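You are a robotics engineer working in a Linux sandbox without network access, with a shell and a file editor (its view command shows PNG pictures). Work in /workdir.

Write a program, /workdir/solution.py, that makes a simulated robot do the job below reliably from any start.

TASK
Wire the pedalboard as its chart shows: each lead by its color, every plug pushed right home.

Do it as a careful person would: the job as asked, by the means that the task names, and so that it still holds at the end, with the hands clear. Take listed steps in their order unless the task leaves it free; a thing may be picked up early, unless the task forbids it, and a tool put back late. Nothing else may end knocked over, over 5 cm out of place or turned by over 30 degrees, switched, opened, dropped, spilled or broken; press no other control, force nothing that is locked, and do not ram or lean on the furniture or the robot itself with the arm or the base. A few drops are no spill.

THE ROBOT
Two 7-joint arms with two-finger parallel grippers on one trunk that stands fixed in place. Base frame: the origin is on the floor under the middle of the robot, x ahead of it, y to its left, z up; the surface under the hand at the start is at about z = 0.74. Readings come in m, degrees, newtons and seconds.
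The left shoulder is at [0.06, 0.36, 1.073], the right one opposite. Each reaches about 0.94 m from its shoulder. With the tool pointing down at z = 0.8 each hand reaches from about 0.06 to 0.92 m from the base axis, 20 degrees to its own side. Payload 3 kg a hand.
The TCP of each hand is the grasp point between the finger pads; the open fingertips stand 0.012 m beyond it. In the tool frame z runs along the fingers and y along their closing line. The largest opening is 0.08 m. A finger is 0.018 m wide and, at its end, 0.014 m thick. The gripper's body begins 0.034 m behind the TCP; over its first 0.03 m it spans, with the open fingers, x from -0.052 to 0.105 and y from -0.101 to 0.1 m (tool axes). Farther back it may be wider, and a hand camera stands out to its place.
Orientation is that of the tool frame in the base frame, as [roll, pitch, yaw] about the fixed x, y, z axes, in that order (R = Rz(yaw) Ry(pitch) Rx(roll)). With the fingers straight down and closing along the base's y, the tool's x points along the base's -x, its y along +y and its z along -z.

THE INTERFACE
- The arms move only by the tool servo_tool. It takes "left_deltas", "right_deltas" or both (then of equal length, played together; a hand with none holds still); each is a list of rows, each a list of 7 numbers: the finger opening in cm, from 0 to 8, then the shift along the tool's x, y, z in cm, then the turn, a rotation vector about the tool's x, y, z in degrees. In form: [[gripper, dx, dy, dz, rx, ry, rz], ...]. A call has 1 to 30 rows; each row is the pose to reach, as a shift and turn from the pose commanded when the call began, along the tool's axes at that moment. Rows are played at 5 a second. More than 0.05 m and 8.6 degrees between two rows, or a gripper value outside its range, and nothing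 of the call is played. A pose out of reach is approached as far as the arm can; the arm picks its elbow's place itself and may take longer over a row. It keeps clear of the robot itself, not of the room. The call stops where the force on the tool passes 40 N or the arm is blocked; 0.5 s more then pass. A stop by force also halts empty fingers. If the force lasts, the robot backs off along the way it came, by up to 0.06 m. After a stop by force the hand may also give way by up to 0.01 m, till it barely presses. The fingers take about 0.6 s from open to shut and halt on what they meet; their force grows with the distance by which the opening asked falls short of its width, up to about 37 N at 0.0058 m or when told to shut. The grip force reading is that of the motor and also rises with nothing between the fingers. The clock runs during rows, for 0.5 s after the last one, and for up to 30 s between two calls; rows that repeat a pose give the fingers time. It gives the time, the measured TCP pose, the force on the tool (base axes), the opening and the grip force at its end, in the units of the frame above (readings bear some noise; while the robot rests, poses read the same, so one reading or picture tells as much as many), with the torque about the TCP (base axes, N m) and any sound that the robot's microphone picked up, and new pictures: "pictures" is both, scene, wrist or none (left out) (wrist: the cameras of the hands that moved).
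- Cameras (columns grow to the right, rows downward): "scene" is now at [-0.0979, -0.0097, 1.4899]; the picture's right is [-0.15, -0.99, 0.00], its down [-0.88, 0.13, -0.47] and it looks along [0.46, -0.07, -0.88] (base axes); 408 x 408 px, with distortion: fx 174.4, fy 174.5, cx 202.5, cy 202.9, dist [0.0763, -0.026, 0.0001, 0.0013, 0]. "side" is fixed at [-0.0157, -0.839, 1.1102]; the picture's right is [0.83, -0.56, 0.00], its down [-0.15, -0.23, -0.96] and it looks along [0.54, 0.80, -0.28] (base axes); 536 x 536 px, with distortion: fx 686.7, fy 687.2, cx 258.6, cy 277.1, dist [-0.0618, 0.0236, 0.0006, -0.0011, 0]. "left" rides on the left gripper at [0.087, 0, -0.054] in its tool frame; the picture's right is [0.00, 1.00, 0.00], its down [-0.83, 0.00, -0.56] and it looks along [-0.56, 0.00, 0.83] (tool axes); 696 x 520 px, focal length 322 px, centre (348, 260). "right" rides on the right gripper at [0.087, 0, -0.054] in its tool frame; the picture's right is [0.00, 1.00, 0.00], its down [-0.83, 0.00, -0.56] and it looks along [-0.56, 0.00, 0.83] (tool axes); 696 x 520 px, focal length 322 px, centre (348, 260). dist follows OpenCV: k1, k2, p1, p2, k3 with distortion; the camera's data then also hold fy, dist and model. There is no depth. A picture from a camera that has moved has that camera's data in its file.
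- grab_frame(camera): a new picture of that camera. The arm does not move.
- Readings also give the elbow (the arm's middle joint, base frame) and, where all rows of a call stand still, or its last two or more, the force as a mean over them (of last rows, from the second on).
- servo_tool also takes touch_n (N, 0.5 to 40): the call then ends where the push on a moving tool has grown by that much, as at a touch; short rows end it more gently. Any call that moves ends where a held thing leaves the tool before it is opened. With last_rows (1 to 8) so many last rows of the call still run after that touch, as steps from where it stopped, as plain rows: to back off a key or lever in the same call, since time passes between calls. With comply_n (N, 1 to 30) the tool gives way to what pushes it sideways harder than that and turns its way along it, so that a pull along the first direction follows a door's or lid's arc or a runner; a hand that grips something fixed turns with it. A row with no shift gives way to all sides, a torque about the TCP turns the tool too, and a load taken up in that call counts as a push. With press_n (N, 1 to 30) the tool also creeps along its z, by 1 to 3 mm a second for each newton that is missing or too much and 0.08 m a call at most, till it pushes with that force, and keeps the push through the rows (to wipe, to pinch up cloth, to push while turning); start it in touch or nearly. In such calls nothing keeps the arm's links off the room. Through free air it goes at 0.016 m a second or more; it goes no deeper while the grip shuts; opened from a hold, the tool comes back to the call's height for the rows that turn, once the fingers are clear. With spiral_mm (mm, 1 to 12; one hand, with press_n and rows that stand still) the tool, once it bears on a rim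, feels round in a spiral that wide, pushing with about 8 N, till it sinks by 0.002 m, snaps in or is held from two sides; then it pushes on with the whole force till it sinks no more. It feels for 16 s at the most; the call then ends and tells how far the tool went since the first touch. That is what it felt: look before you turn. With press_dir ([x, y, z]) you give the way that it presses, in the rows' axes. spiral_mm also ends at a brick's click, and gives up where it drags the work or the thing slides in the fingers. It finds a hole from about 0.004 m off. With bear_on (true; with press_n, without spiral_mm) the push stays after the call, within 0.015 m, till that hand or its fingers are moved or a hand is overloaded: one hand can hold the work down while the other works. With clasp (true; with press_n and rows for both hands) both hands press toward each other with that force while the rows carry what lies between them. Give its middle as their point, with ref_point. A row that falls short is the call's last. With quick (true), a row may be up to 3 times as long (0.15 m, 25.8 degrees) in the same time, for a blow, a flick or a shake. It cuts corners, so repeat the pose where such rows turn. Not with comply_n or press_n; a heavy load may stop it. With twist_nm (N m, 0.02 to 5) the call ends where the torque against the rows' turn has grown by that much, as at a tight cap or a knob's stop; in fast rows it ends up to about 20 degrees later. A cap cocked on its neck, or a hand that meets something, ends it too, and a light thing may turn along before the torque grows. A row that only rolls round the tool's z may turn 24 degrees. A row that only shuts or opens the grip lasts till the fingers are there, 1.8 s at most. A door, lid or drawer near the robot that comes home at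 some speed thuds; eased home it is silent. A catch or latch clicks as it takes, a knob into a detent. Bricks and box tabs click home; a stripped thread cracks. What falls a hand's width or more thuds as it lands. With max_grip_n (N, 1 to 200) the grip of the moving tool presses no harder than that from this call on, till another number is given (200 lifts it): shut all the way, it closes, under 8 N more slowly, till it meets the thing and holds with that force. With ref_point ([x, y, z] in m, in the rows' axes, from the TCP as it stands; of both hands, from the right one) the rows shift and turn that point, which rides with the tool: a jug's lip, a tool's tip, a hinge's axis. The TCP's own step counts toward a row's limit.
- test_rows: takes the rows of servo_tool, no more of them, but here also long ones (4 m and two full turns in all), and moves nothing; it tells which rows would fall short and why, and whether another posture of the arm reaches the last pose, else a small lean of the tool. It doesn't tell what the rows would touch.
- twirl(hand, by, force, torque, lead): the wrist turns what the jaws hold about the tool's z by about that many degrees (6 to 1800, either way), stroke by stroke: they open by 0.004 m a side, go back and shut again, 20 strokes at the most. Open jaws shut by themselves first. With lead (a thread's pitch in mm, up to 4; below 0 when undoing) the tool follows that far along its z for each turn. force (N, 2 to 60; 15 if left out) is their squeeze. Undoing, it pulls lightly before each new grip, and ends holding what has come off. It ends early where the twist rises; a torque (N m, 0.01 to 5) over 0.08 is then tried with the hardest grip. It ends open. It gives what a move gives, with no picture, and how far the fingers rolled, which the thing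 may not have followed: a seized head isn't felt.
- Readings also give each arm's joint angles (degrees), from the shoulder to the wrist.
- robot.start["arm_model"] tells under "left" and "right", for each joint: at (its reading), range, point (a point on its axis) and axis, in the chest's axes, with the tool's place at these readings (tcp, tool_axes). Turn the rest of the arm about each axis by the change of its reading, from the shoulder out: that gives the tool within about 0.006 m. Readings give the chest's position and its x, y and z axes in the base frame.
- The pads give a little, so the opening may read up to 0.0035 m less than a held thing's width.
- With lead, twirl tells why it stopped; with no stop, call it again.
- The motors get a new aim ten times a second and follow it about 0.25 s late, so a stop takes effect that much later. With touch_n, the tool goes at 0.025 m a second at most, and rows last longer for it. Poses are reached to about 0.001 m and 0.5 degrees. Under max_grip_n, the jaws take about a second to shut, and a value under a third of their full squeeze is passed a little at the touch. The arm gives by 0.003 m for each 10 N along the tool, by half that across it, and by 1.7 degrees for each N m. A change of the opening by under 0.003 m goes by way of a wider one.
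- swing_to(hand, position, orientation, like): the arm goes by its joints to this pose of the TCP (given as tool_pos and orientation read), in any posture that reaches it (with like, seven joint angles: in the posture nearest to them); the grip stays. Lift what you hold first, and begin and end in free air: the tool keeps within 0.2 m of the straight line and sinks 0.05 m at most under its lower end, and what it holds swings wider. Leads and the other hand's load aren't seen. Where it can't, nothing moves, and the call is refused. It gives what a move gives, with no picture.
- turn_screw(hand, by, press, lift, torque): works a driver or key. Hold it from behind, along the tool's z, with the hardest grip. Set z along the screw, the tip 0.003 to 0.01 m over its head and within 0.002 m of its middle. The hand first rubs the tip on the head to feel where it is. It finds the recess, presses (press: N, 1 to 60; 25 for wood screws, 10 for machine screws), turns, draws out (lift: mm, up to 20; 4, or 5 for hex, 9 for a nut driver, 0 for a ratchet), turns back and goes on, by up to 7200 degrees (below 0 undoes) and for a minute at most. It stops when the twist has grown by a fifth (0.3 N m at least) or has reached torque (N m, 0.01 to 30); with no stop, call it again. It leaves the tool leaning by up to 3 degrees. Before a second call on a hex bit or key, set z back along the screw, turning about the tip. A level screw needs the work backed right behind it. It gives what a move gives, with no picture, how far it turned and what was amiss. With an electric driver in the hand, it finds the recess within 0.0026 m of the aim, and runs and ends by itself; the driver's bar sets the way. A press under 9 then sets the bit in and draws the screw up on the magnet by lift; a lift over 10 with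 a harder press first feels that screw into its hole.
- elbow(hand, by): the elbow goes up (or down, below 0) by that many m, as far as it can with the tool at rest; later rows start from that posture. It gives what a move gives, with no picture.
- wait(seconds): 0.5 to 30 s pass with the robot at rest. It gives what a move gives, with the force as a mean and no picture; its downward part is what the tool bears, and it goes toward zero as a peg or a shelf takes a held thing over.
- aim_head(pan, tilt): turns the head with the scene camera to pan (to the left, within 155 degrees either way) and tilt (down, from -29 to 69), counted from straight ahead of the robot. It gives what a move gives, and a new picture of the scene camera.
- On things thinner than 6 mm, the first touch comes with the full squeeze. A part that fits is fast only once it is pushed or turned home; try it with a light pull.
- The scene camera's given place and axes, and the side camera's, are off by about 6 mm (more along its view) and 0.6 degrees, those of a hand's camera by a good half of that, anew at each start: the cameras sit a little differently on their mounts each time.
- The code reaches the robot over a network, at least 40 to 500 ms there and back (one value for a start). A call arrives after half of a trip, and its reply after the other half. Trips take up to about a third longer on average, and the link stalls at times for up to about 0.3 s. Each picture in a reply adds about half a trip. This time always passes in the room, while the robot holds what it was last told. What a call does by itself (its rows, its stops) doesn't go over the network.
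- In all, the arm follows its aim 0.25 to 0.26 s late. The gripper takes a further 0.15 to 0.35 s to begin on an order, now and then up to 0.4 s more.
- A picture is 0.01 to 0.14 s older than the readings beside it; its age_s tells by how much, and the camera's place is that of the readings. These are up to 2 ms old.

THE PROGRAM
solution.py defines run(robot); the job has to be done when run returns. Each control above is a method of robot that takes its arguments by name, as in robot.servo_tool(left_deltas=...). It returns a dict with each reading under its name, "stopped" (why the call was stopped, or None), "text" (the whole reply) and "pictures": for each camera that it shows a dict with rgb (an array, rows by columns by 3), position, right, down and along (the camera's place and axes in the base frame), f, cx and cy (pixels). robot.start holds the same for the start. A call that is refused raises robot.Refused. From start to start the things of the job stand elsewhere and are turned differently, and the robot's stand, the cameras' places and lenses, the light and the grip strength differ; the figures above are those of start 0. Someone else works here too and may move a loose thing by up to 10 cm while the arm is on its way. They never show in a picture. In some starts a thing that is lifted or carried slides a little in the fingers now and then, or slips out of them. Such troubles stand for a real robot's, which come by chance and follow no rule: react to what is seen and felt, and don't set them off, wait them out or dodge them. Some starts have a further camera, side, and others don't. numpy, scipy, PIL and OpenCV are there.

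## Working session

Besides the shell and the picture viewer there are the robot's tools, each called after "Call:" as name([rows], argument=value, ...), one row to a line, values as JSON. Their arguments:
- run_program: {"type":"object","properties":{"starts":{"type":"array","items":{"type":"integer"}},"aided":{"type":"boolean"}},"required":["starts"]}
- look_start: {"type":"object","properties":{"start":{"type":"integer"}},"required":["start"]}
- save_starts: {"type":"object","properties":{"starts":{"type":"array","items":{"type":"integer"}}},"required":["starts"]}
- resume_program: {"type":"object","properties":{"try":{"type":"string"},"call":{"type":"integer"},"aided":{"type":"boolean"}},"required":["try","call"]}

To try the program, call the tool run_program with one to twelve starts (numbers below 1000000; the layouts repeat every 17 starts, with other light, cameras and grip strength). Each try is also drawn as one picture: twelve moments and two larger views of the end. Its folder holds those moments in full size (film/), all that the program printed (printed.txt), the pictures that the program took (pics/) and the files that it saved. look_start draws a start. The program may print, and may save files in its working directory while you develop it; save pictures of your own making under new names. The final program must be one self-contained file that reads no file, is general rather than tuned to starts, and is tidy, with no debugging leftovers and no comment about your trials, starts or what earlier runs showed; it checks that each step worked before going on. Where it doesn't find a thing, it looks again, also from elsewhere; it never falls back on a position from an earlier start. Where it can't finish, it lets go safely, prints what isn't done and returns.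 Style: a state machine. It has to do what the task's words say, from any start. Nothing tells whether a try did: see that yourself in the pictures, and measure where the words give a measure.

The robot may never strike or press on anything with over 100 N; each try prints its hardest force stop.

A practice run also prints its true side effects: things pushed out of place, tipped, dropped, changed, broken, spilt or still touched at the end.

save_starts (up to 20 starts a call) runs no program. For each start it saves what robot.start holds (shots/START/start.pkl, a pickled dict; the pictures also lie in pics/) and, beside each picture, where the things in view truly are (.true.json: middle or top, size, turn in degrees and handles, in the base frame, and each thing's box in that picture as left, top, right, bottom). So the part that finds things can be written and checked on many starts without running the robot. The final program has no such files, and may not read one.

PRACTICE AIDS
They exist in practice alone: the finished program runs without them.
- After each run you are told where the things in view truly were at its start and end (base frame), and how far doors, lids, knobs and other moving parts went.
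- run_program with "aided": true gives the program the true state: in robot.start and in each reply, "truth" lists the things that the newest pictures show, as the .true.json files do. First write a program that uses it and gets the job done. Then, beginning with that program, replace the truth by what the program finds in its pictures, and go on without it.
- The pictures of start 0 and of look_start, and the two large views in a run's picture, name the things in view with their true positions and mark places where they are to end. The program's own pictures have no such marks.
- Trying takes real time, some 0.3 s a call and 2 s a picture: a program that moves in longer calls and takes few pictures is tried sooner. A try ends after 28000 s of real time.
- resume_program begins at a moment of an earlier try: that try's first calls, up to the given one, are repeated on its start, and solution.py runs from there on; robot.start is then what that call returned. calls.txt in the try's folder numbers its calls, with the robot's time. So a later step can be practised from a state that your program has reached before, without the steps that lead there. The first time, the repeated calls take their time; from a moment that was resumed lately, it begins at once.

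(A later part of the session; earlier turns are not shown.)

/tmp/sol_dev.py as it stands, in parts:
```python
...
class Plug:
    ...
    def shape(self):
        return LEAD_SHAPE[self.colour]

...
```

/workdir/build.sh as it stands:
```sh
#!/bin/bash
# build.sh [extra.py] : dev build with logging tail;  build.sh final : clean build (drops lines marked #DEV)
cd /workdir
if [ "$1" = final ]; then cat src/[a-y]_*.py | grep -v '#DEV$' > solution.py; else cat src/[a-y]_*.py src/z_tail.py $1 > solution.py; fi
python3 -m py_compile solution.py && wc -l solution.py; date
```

Call:
run_program(starts=[141,143,144,145,147,148,149,152,155,168])

```text
start 141: the program ran to its end; ended at 1301 s after 417 calls; force stops 0; side effects: none; picture: runs/033_start141/film.png
truly, at the start (base frame, m): orange lead middle [0.45, 0.158, 0.744]; orange plug middle [0.467, 0.281, 0.747], turned -7.0 degrees; orange plug middle [0.431, 0.035, 0.747], turned 171.0 degrees; white lead middle [0.495, -0.111, 0.743]; white plug middle [0.482, 0.06, 0.745], turned -177.0 degrees; white plug middle [0.509, -0.282, 0.745], turned 6.0 degrees; blue lead middle [0.507, 0.105, 0.743]; blue plug middle [0.507, 0.295, 0.747], turned 148.0 degrees; blue plug middle [0.507, -0.084, 0.747], turned 129.0 degrees; red lead middle [0.538, 0.113, 0.743]; red plug middle [0.539, 0.319, 0.745], turned 179.0 degrees; red plug middle [0.539, -0.093, 0.745], turned 1.0 degrees; green lead middle [0.62, 0.133, 0.744]; green plug middle [0.615, 0.257, 0.747], turned -178.0 degrees; green plug middle [0.626, 0.009, 0.747], turned 3.0 degrees; purple lead middle [0.586, -0.045, 0.743]
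truly, at the end (base frame, m): orange lead middle [0.582, 0.211, 0.78]; orange plug middle [0.656, 0.241, 0.786], turned 93.0 degrees; orange plug middle [0.66, 0.196, 0.786], turned 99.0 degrees; white lead middle [0.576, 0.079, 0.774]; white plug middle [0.655, 0.164, 0.786], turned -56.0 degrees; white plug middle [0.668, 0.009, 0.787], turned -78.0 degrees; blue lead middle [0.574, 0.039, 0.77]; blue plug middle [0.679, -0.039, 0.786], turned 92.0 degrees; blue plug middle [0.665, 0.134, 0.786], turned 96.0 degrees; red lead middle [0.582, -0.071, 0.762]; red plug middle [0.683, -0.177, 0.786], turned 95.0 degrees; red plug middle [0.665, 0.047, 0.786], turned 95.0 degrees; green lead middle [0.61, -0.126, 0.781]; green plug middle [0.684, -0.101, 0.786], turned -85.0 degrees; green plug middle [0.688, -0.146, 0.786], turned 97.0 degrees; purple lead middle [0.587, 0.001, 0.762]
The pedalboard is wired as its chart shows.

start 143: the program ran to its end; ended at 1076 s after 366 calls; force stops 0; side effects: none; picture: runs/033_start143/film.png
truly, at the start (base frame, m): orange lead middle [0.386, 0.138, 0.744]; orange plug middle [0.393, 0.262, 0.747], turned -3.0 degrees; orange plug middle [0.376, 0.013, 0.747], turned 175.0 degrees; white lead middle [0.407, -0.029, 0.743]; white plug middle [0.428, 0.141, 0.745], turned 172.0 degrees; white plug middle [0.388, -0.199, 0.745], turned -6.0 degrees; blue lead middle [0.457, 0.055, 0.743]; blue plug middle [0.457, 0.245, 0.747], turned 148.0 degrees; blue plug middle [0.457, -0.134, 0.747], turned 129.0 degrees; red lead middle [0.528, 0.086, 0.743]; red plug middle [0.557, 0.29, 0.745], turned 171.0 degrees; red plug middle [0.499, -0.118, 0.745], turned -7.0 degrees; green lead middle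 [0.514, 0.136, 0.744]; green plug middle [0.52, 0.261, 0.747], turned 177.0 degrees; green plug middle [0.511, 0.012, 0.747], turned -1.0 degrees; purple lead middle [0.538, -0.065, 0.743]
truly, at the end (base frame, m): orange lead middle [0.549, 0.207, 0.779]; orange plug middle [0.622, 0.178, 0.786], turned 80.0 degrees; orange plug middle [0.626, 0.223, 0.786], turned -96.0 degrees; white lead middle [0.519, 0.078, 0.773]; white plug middle [0.612, 0.148, 0.786], turned 62.0 degrees; white plug middle [0.597, -0.007, 0.786], turned -94.0 degrees; blue lead middle [0.511, 0.039, 0.77]; blue plug middle [0.6, -0.056, 0.786], turned -94.0 degrees; blue plug middle [0.616, 0.117, 0.786], turned 88.0 degrees; red lead middle [0.5, -0.07, 0.76]; red plug middle [0.58, -0.193, 0.786], turned 85.0 degrees; red plug middle [0.601, 0.031, 0.786], turned 85.0 degrees; green lead middle [0.517, -0.13, 0.78]; green plug middle [0.59, -0.163, 0.786], turned 84.0 degrees; green plug middle [0.594, -0.118, 0.786], turned 84.0 degrees; purple lead middle [0.516, -0.003, 0.762]
The pedalboard is wired as its chart shows.

start 144: the program ran to its end; ended at 1156 s after 378 calls; force stops 0; side effects: none; picture: runs/033_start144/film.png
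truly, at the start (base frame, m): orange lead middle [0.302, 0.113, 0.744]; orange plug middle [0.308, 0.238, 0.747], turned -2.0 degrees; orange plug middle [0.294, -0.011, 0.747], turned 176.0 degrees; white lead middle [0.319, -0.071, 0.743]; white plug middle [0.325, 0.1, 0.745], turned 177.0 degrees; white plug middle [0.315, -0.242, 0.745], turned -1.0 degrees; blue lead middle [0.354, 0.055, 0.743]; blue plug middle [0.351, 0.244, 0.747], turned 129.0 degrees; blue plug middle [0.357, -0.135, 0.747], turned 149.0 degrees; red lead middle [0.387, -0.01, 0.743]; red plug middle [0.388, 0.196, 0.745], turned 179.0 degrees; red plug middle [0.388, -0.216, 0.745], turned 1.0 degrees; green lead middle [0.417, 0.105, 0.744]; green plug middle [0.418, 0.23, 0.747], turned 179.0 degrees; green plug middle [0.418, -0.02, 0.747], turned 1.0 degrees; purple lead middle [0.443, -0.075, 0.743]
truly, at the end (base frame, m): orange lead middle [0.407, 0.143, 0.779]; orange plug middle [0.48, 0.176, 0.786], turned -81.0 degrees; orange plug middle [0.486, 0.131, 0.786], turned -83.0 degrees; white lead middle [0.409, 0.007, 0.772]; white plug middle [0.483, 0.099, 0.786], turned 98.0 degrees; white plug middle [0.503, -0.055, 0.786], turned 98.0 degrees; blue lead middle [0.408, -0.029, 0.77]; blue plug middle [0.494, 0.07, 0.786], turned 33.0 degrees; blue plug middle [0.517, -0.103, 0.786], turned -84.0 degrees; red lead middle [0.421, -0.143, 0.762]; red plug middle [0.498, -0.017, 0.786], turned -81.0 degrees; red plug middle [0.528, -0.24, 0.786], turned 108.0 degrees; green lead middle [0.453, -0.194, 0.789]; green plug middle [0.525, -0.164, 0.786], turned -83.0 degrees; green plug middle [0.53, -0.209, 0.786], turned 100.0 degrees; purple lead middle [0.422, -0.065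, 0.762]
The pedalboard is wired as its chart shows.

start 145: the program ran to its end; ended at 1227 s after 390 calls; force stops 0; side effects: none; picture: runs/033_start145/film.png
truly, at the start (base frame, m): orange lead middle [0.403, 0.149, 0.744]; orange plug middle [0.42, 0.273, 0.747], turned -9.0 degrees; orange plug middle [0.39, 0.025, 0.747], turned 175.0 degrees; white lead middle [0.418, -0.074, 0.743]; white plug middle [0.446, 0.094, 0.745], turned 167.0 degrees; white plug middle [0.415, -0.245, 0.745], turned 3.0 degrees; blue lead middle [0.457, 0.105, 0.743]; blue plug middle [0.457, 0.295, 0.747], turned 36.0 degrees; blue plug middle [0.457, -0.084, 0.747], turned 150.0 degrees; red lead middle [0.492, -0.076, 0.743]; red plug middle [0.49, 0.131, 0.745], turned 180.0 degrees; red plug middle [0.496, -0.282, 0.745], turned 2.0 degrees; green lead middle [0.517, 0.155, 0.744]; green plug middle [0.518, 0.28, 0.747], turned 179.0 degrees; green plug middle [0.518, 0.031, 0.747], turned 1.0 degrees; purple lead middle [0.53, -0.028, 0.743]
truly, at the end (base frame, m): orange lead middle [0.545, 0.26, 0.779]; orange plug middle [0.619, 0.231, 0.786], turned 83.0 degrees; orange plug middle [0.623, 0.276, 0.786], turned -100.0 degrees; white lead middle [0.517, 0.129, 0.771]; white plug middle [0.608, 0.201, 0.785], turned 81.0 degrees; white plug middle [0.594, 0.046, 0.786], turned 85.0 degrees; blue lead middle [0.507, 0.092, 0.77]; blue plug middle [0.613, 0.169, 0.786], turned -95.0 degrees; blue plug middle [0.596, -0.004, 0.786], turned -95.0 degrees; red lead middle [0.494, -0.02, 0.76]; red plug middle [0.597, 0.084, 0.786], turned -94.0 degrees; red plug middle [0.576, -0.14, 0.786], turned 89.0 degrees; green lead middle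 [0.512, -0.082, 0.779]; green plug middle [0.59, -0.065, 0.786], turned 82.0 degrees; green plug middle [0.586, -0.11, 0.786], turned -101.0 degrees; purple lead middle [0.513, 0.052, 0.762]
The pedalboard is wired as its chart shows.

start 147: the program ran to its end; ended at 1092 s after 354 calls; force stops 0; side effects: none; picture: runs/033_start147/film.png
truly, at the start (base frame, m): orange lead middle [0.405, 0.037, 0.744]; orange plug middle [0.411, 0.162, 0.747], turned -2.0 degrees; orange plug middle [0.397, -0.087, 0.747], turned 176.0 degrees; white lead middle [0.411, -0.158, 0.743]; white plug middle [0.423, 0.013, 0.745], turned 175.0 degrees; white plug middle [0.4, -0.329, 0.745], turned -3.0 degrees; blue lead middle [0.573, -0.034, 0.743]; blue plug middle [0.56, 0.155, 0.747], turned 140.0 degrees; blue plug middle [0.587, -0.223, 0.747], turned 146.0 degrees; red lead middle [0.489, -0.026, 0.743]; red plug middle [0.483, 0.18, 0.745], turned -179.0 degrees; red plug middle [0.496, -0.232, 0.745], turned 3.0 degrees; green lead middle [0.522, 0.004, 0.744]; green plug middle [0.522, 0.129, 0.747], turned 180.0 degrees; green plug middle [0.523, -0.121, 0.747], turned 0.0 degrees; purple lead middle [0.523, -0.174, 0.743]
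truly, at the end (base frame, m): orange lead middle [0.56, 0.064, 0.781]; orange plug middle [0.637, 0.083, 0.786], turned -92.0 degrees; orange plug middle [0.635, 0.038, 0.786], turned -94.0 degrees; white lead middle [0.536, -0.067, 0.77]; white plug middle [0.625, 0.007, 0.786], turned -89.0 degrees; white plug middle [0.616, -0.148, 0.786], turned -94.0 degrees; blue lead middle [0.531, -0.105, 0.764]; blue plug middle [0.631, -0.024, 0.786], turned 83.0 degrees; blue plug middle [0.62, -0.197, 0.786], turned -97.0 degrees; red lead middle [0.52, -0.216, 0.76]; red plug middle [0.605, -0.335, 0.786], turned 82.0 degrees; red plug middle [0.618, -0.11, 0.786], turned 87.0 degrees; green lead middle [0.54, -0.274, 0.78]; green plug middle [0.614, -0.304, 0.786], turned 86.0 degrees; green plug middle [0.617, -0.259, 0.786], turned 86.0 degrees; purple lead middle [0.534, -0.143, 0.765]
The pedalboard is wired as its chart shows.

start 148: the program ran to its end; ended at 1053 s after 345 calls; force stops 0; side effects: purple lead b on the floor; picture: runs/033_start148/film.png
truly, at the start (base frame, m): orange lead middle [0.386, 0.096, 0.744]; orange plug middle [0.381, 0.221, 0.747], turned 3.0 degrees; orange plug middle [0.39, -0.028, 0.747], turned -179.0 degrees; white lead middle [0.465, -0.141, 0.744]; white plug middle [0.43, 0.026, 0.745], turned -173.0 degrees; white plug middle [0.484, -0.31, 0.745], turned -2.0 degrees; blue lead middle [0.446, 0.087, 0.744]; blue plug middle [0.452, 0.276, 0.747], turned 173.0 degrees; blue plug middle [0.438, -0.102, 0.747], turned -11.0 degrees; red lead middle [0.468, -0.061, 0.743]; red plug middle [0.49, 0.144, 0.745], turned 171.0 degrees; red plug middle [0.438, -0.264, 0.745], turned -8.0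 degrees; green lead middle [0.522, 0.117, 0.744]; green plug middle [0.523, 0.242, 0.747], turned 180.0 degrees; green plug middle [0.518, -0.007, 0.747], turned -3.0 degrees; purple lead middle [0.532, -0.068, 0.743]
truly, at the end (base frame, m): orange lead middle [0.512, 0.178, 0.779]; orange plug middle [0.588, 0.16, 0.786], turned 92.0 degrees; orange plug middle [0.586, 0.205, 0.786], turned -93.0 degrees; white lead middle [0.502, 0.047, 0.773]; white plug middle [0.583, 0.129, 0.786], turned 90.0 degrees; white plug middle [0.591, -0.027, 0.786], turned -92.0 degrees; blue lead middle [0.499, 0.006, 0.77]; blue plug middle [0.592, 0.098, 0.786], turned -86.0 degrees; blue plug middle [0.601, -0.075, 0.786], turned -107.0 degrees; red lead middle [0.503, -0.106, 0.763]; red plug middle [0.589, 0.011, 0.786], turned -84.0 degrees; red plug middle [0.601, -0.214, 0.786], turned -113.0 degrees; green lead middle [0.529, -0.162, 0.782]; green plug middle [0.604, -0.137, 0.786], turned 92.0 degrees; green plug middle [0.607, -0.182, 0.786], turned 94.0 degrees; purple lead middle [0.199, 0.122, 0.039]
Not done: the purple lead's plug is not in the jack 9 V.
Not done: the purple lead's plug is not in the jack chorus DC.

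start 149: the program ran to its end; ended at 1221 s after 378 calls; force stops 0; side effects: none; picture: runs/033_start149/film.png
truly, at the start (base frame, m): orange lead middle [0.283, 0.033, 0.744]; orange plug middle [0.275, 0.157, 0.747], turned 4.0 degrees; orange plug middle [0.289, -0.091, 0.747], turned -177.0 degrees; white lead middle [0.399, -0.178, 0.743]; white plug middle [0.303, -0.04, 0.745], turned 40.0 degrees; white plug middle [0.432, -0.338, 0.745], turned 173.0 degrees; blue lead middle [0.34, 0.001, 0.746]; blue plug middle [0.33, 0.19, 0.747], turned 3.0 degrees; blue plug middle [0.329, -0.188, 0.747], turned 175.0 degrees; red lead middle [0.392, -0.087, 0.745]; red plug middle [0.386, 0.118, 0.745], turned -172.0 degrees; red plug middle [0.361, -0.289, 0.745], turned -15.0 degrees; green lead middle [0.42, 0.09, 0.744]; green plug middle [0.426, 0.215, 0.747], turned 177.0 degrees; green plug middle [0.416, -0.034, 0.747], turned -1.0 degrees; purple lead middle [0.465, -0.091, 0.743]
truly, at the end (base frame, m): orange lead middle [0.456, 0.105, 0.78]; orange plug middle [0.529, 0.076, 0.786], turned 89.0 degrees; orange plug middle [0.533, 0.121, 0.786], turned -98.0 degrees; white lead middle [0.426, -0.023, 0.775]; white plug middle [0.505, -0.109, 0.786], turned 85.0 degrees; white plug middle [0.519, 0.045, 0.786], turned 87.0 degrees; blue lead middle [0.418, -0.064, 0.769]; blue plug middle [0.523, 0.014, 0.786], turned -95.0 degrees; blue plug middle [0.507, -0.159, 0.786], turned -96.0 degrees; red lead middle [0.406, -0.174, 0.762]; red plug middle [0.487, -0.296, 0.786], turned -92.0 degrees; red plug middle [0.508, -0.072, 0.786], turned 86.0 degrees; green lead middle [0.425, -0.232, 0.78]; green plug middle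 [0.497, -0.266, 0.786], turned 84.0 degrees; green plug middle [0.502, -0.22, 0.786], turned 84.0 degrees; purple lead middle [0.424, -0.108, 0.763]
The pedalboard is wired as its chart shows.

start 152: the program ran to its end; ended at 1447 s after 412 calls; force stops 0; side effects: none; picture: runs/033_start152/film.png
truly, at the start (base frame, m): orange lead middle [0.448, 0.085, 0.744]; orange plug middle [0.443, 0.21, 0.747], turned 2.0 degrees; orange plug middle [0.45, -0.039, 0.747], turned -179.0 degrees; white lead middle [0.472, -0.087, 0.743]; white plug middle [0.463, 0.084, 0.745], turned -178.0 degrees; white plug middle [0.483, -0.258, 0.745], turned 4.0 degrees; blue lead middle [0.522, 0.089, 0.743]; blue plug middle [0.522, 0.279, 0.747], turned 139.0 degrees; blue plug middle [0.521, -0.1, 0.747], turned 134.0 degrees; red lead middle [0.61, 0.073, 0.743]; red plug middle [0.611, 0.279, 0.745], turned 179.0 degrees; red plug middle [0.61, -0.133, 0.745], turned 1.0 degrees; green lead middle [0.566, 0.061, 0.744]; green plug middle [0.567, 0.185, 0.747], turned 179.0 degrees; green plug middle [0.567, -0.064, 0.747], turned 1.0 degrees; purple lead middle [0.585, -0.061, 0.743]
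truly, at the end (base frame, m): orange lead middle [0.591, 0.151, 0.78]; orange plug middle [0.669, 0.17, 0.786], turned -93.0 degrees; orange plug middle [0.666, 0.125, 0.786], turned -97.0 degrees; white lead middle [0.567, 0.019, 0.772]; white plug middle [0.657, 0.095, 0.786], turned -93.0 degrees; white plug middle [0.647, -0.061, 0.786], turned 91.0 degrees; blue lead middle [0.559, -0.018, 0.769]; blue plug middle [0.652, -0.11, 0.786], turned 85.0 degrees; blue plug middle [0.662, 0.063, 0.786], turned 87.0 degrees; red lead middle [0.553, -0.13, 0.758]; red plug middle [0.65, -0.023, 0.786], turned 85.0 degrees; red plug middle [0.636, -0.248, 0.786], turned 87.0 degrees; green lead middle [0.57, -0.192, 0.779]; green plug middle [0.648, -0.172, 0.786], turned 85.0 degrees; green plug middle [0.645, -0.218, 0.786], turned 91.0 degrees; purple lead middle [0.565, -0.058, 0.765]
The pedalboard is wired as its chart shows.

start 155: the program ran to its end; ended at 1318 s after 383 calls; force stops 0; side effects: none; picture: runs/033_start155/film.png
truly, at the start (base frame, m): orange lead middle [0.421, 0.204, 0.744]; orange plug middle [0.42, 0.328, 0.747], turned 1.0 degrees; orange plug middle [0.421, 0.079, 0.747], turned 179.0 degrees; white lead middle [0.488, -0.001, 0.743]; white plug middle [0.477, 0.17, 0.745], turned -177.0 degrees; white plug middle [0.5, -0.172, 0.745], turned 5.0 degrees; blue lead middle [0.53, 0.124, 0.744]; blue plug middle [0.499, 0.311, 0.747], turned 10.0 degrees; blue plug middle [0.56, -0.063, 0.747], turned -172.0 degrees; red lead middle [0.57, -0.034, 0.743]; red plug middle [0.539, 0.17, 0.745], turned -172.0 degrees; red plug middle [0.604, -0.237, 0.745], turned 4.0 degrees; green lead middle [0.567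, 0.156, 0.744]; green plug middle [0.568, 0.281, 0.747], turned 179.0 degrees; green plug middle [0.567, 0.032, 0.747], turned 0.0 degrees; purple lead middle [0.55, 0.023, 0.747]
truly, at the end (base frame, m): orange lead middle [0.558, 0.182, 0.78]; orange plug middle [0.632, 0.21, 0.786], turned -86.0 degrees; orange plug middle [0.635, 0.165, 0.786], turned -87.0 degrees; white lead middle [0.549, 0.048, 0.771]; white plug middle [0.629, 0.133, 0.786], turned -84.0 degrees; white plug middle [0.638, -0.022, 0.786], turned -94.0 degrees; blue lead middle [0.546, 0.011, 0.768]; blue plug middle [0.648, -0.07, 0.786], turned 84.0 degrees; blue plug middle [0.638, 0.103, 0.786], turned 94.0 degrees; red lead middle [0.551, -0.099, 0.759]; red plug middle [0.636, 0.016, 0.786], turned -85.0 degrees; red plug middle [0.649, -0.209, 0.786], turned 142.0 degrees; green lead middle [0.578, -0.159, 0.778]; green plug middle [0.654, -0.177, 0.786], turned -84.0 degrees; green plug middle [0.652, -0.132, 0.786], turned -88.0 degrees; purple lead middle [0.56, -0.036, 0.766]
The pedalboard is wired as its chart shows.

start 168: the program ran to its end; ended at 1496 s after 492 calls; force stops 1, the hardest at 40 N; side effects: none; picture: runs/033_start168/film.png
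truly, at the start (base frame, m): orange lead middle [0.36, 0.169, 0.744]; orange plug middle [0.364, 0.294, 0.747], turned -1.0 degrees; orange plug middle [0.354, 0.045, 0.747], turned 177.0 degrees; white lead middle [0.378, -0.017, 0.743]; white plug middle [0.385, 0.154, 0.745], turned 177.0 degrees; white plug middle [0.373, -0.189, 0.745], turned -1.0 degrees; blue lead middle [0.407, 0.105, 0.743]; blue plug middle [0.407, 0.295, 0.747], turned 148.0 degrees; blue plug middle [0.407, -0.084, 0.747], turned 129.0 degrees; red lead middle [0.441, 0.119, 0.743]; red plug middle [0.44, 0.325, 0.745], turned 179.0 degrees; red plug middle [0.443, -0.087, 0.745], turned 2.0 degrees; green lead middle [0.468, 0.192, 0.744]; green plug middle [0.476, 0.317, 0.747], turned 176.0 degrees; green plug middle [0.462, 0.068, 0.747], turned -2.0 degrees; purple lead middle [0.492, -0.029, 0.743]
truly, at the end (base frame, m): orange lead middle [0.459, 0.218, 0.779]; orange plug middle [0.535, 0.196, 0.786], turned 87.0 degrees; orange plug middle [0.535, 0.242, 0.786], turned -92.0 degrees; white lead middle [0.446, 0.079, 0.767]; white plug middle [0.53, 0.01, 0.786], turned 90.0 degrees; white plug middle [0.528, 0.165, 0.785], turned 99.0 degrees; blue lead middle [0.44, 0.046, 0.766]; blue plug middle [0.537, -0.039, 0.786], turned 81.0 degrees; blue plug middle [0.536, 0.134, 0.786], turned 93.0 degrees; red lead middle [0.438, -0.064, 0.761]; red plug middle [0.529, 0.048, 0.786], turned -87.0 degrees; red plug middle [0.531, -0.177, 0.786], turned -91.0 degrees; green lead middle [0.462, -0.122, 0.781]; green plug middle [0.538, -0.147, 0.786], turned -89.0 degrees; green plug middle [0.538, -0.101, 0.786], turned 92.0 degrees; purple lead middle [0.449, 0.008, 0.762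]
The pedalboard is wired as its chart shows.
```

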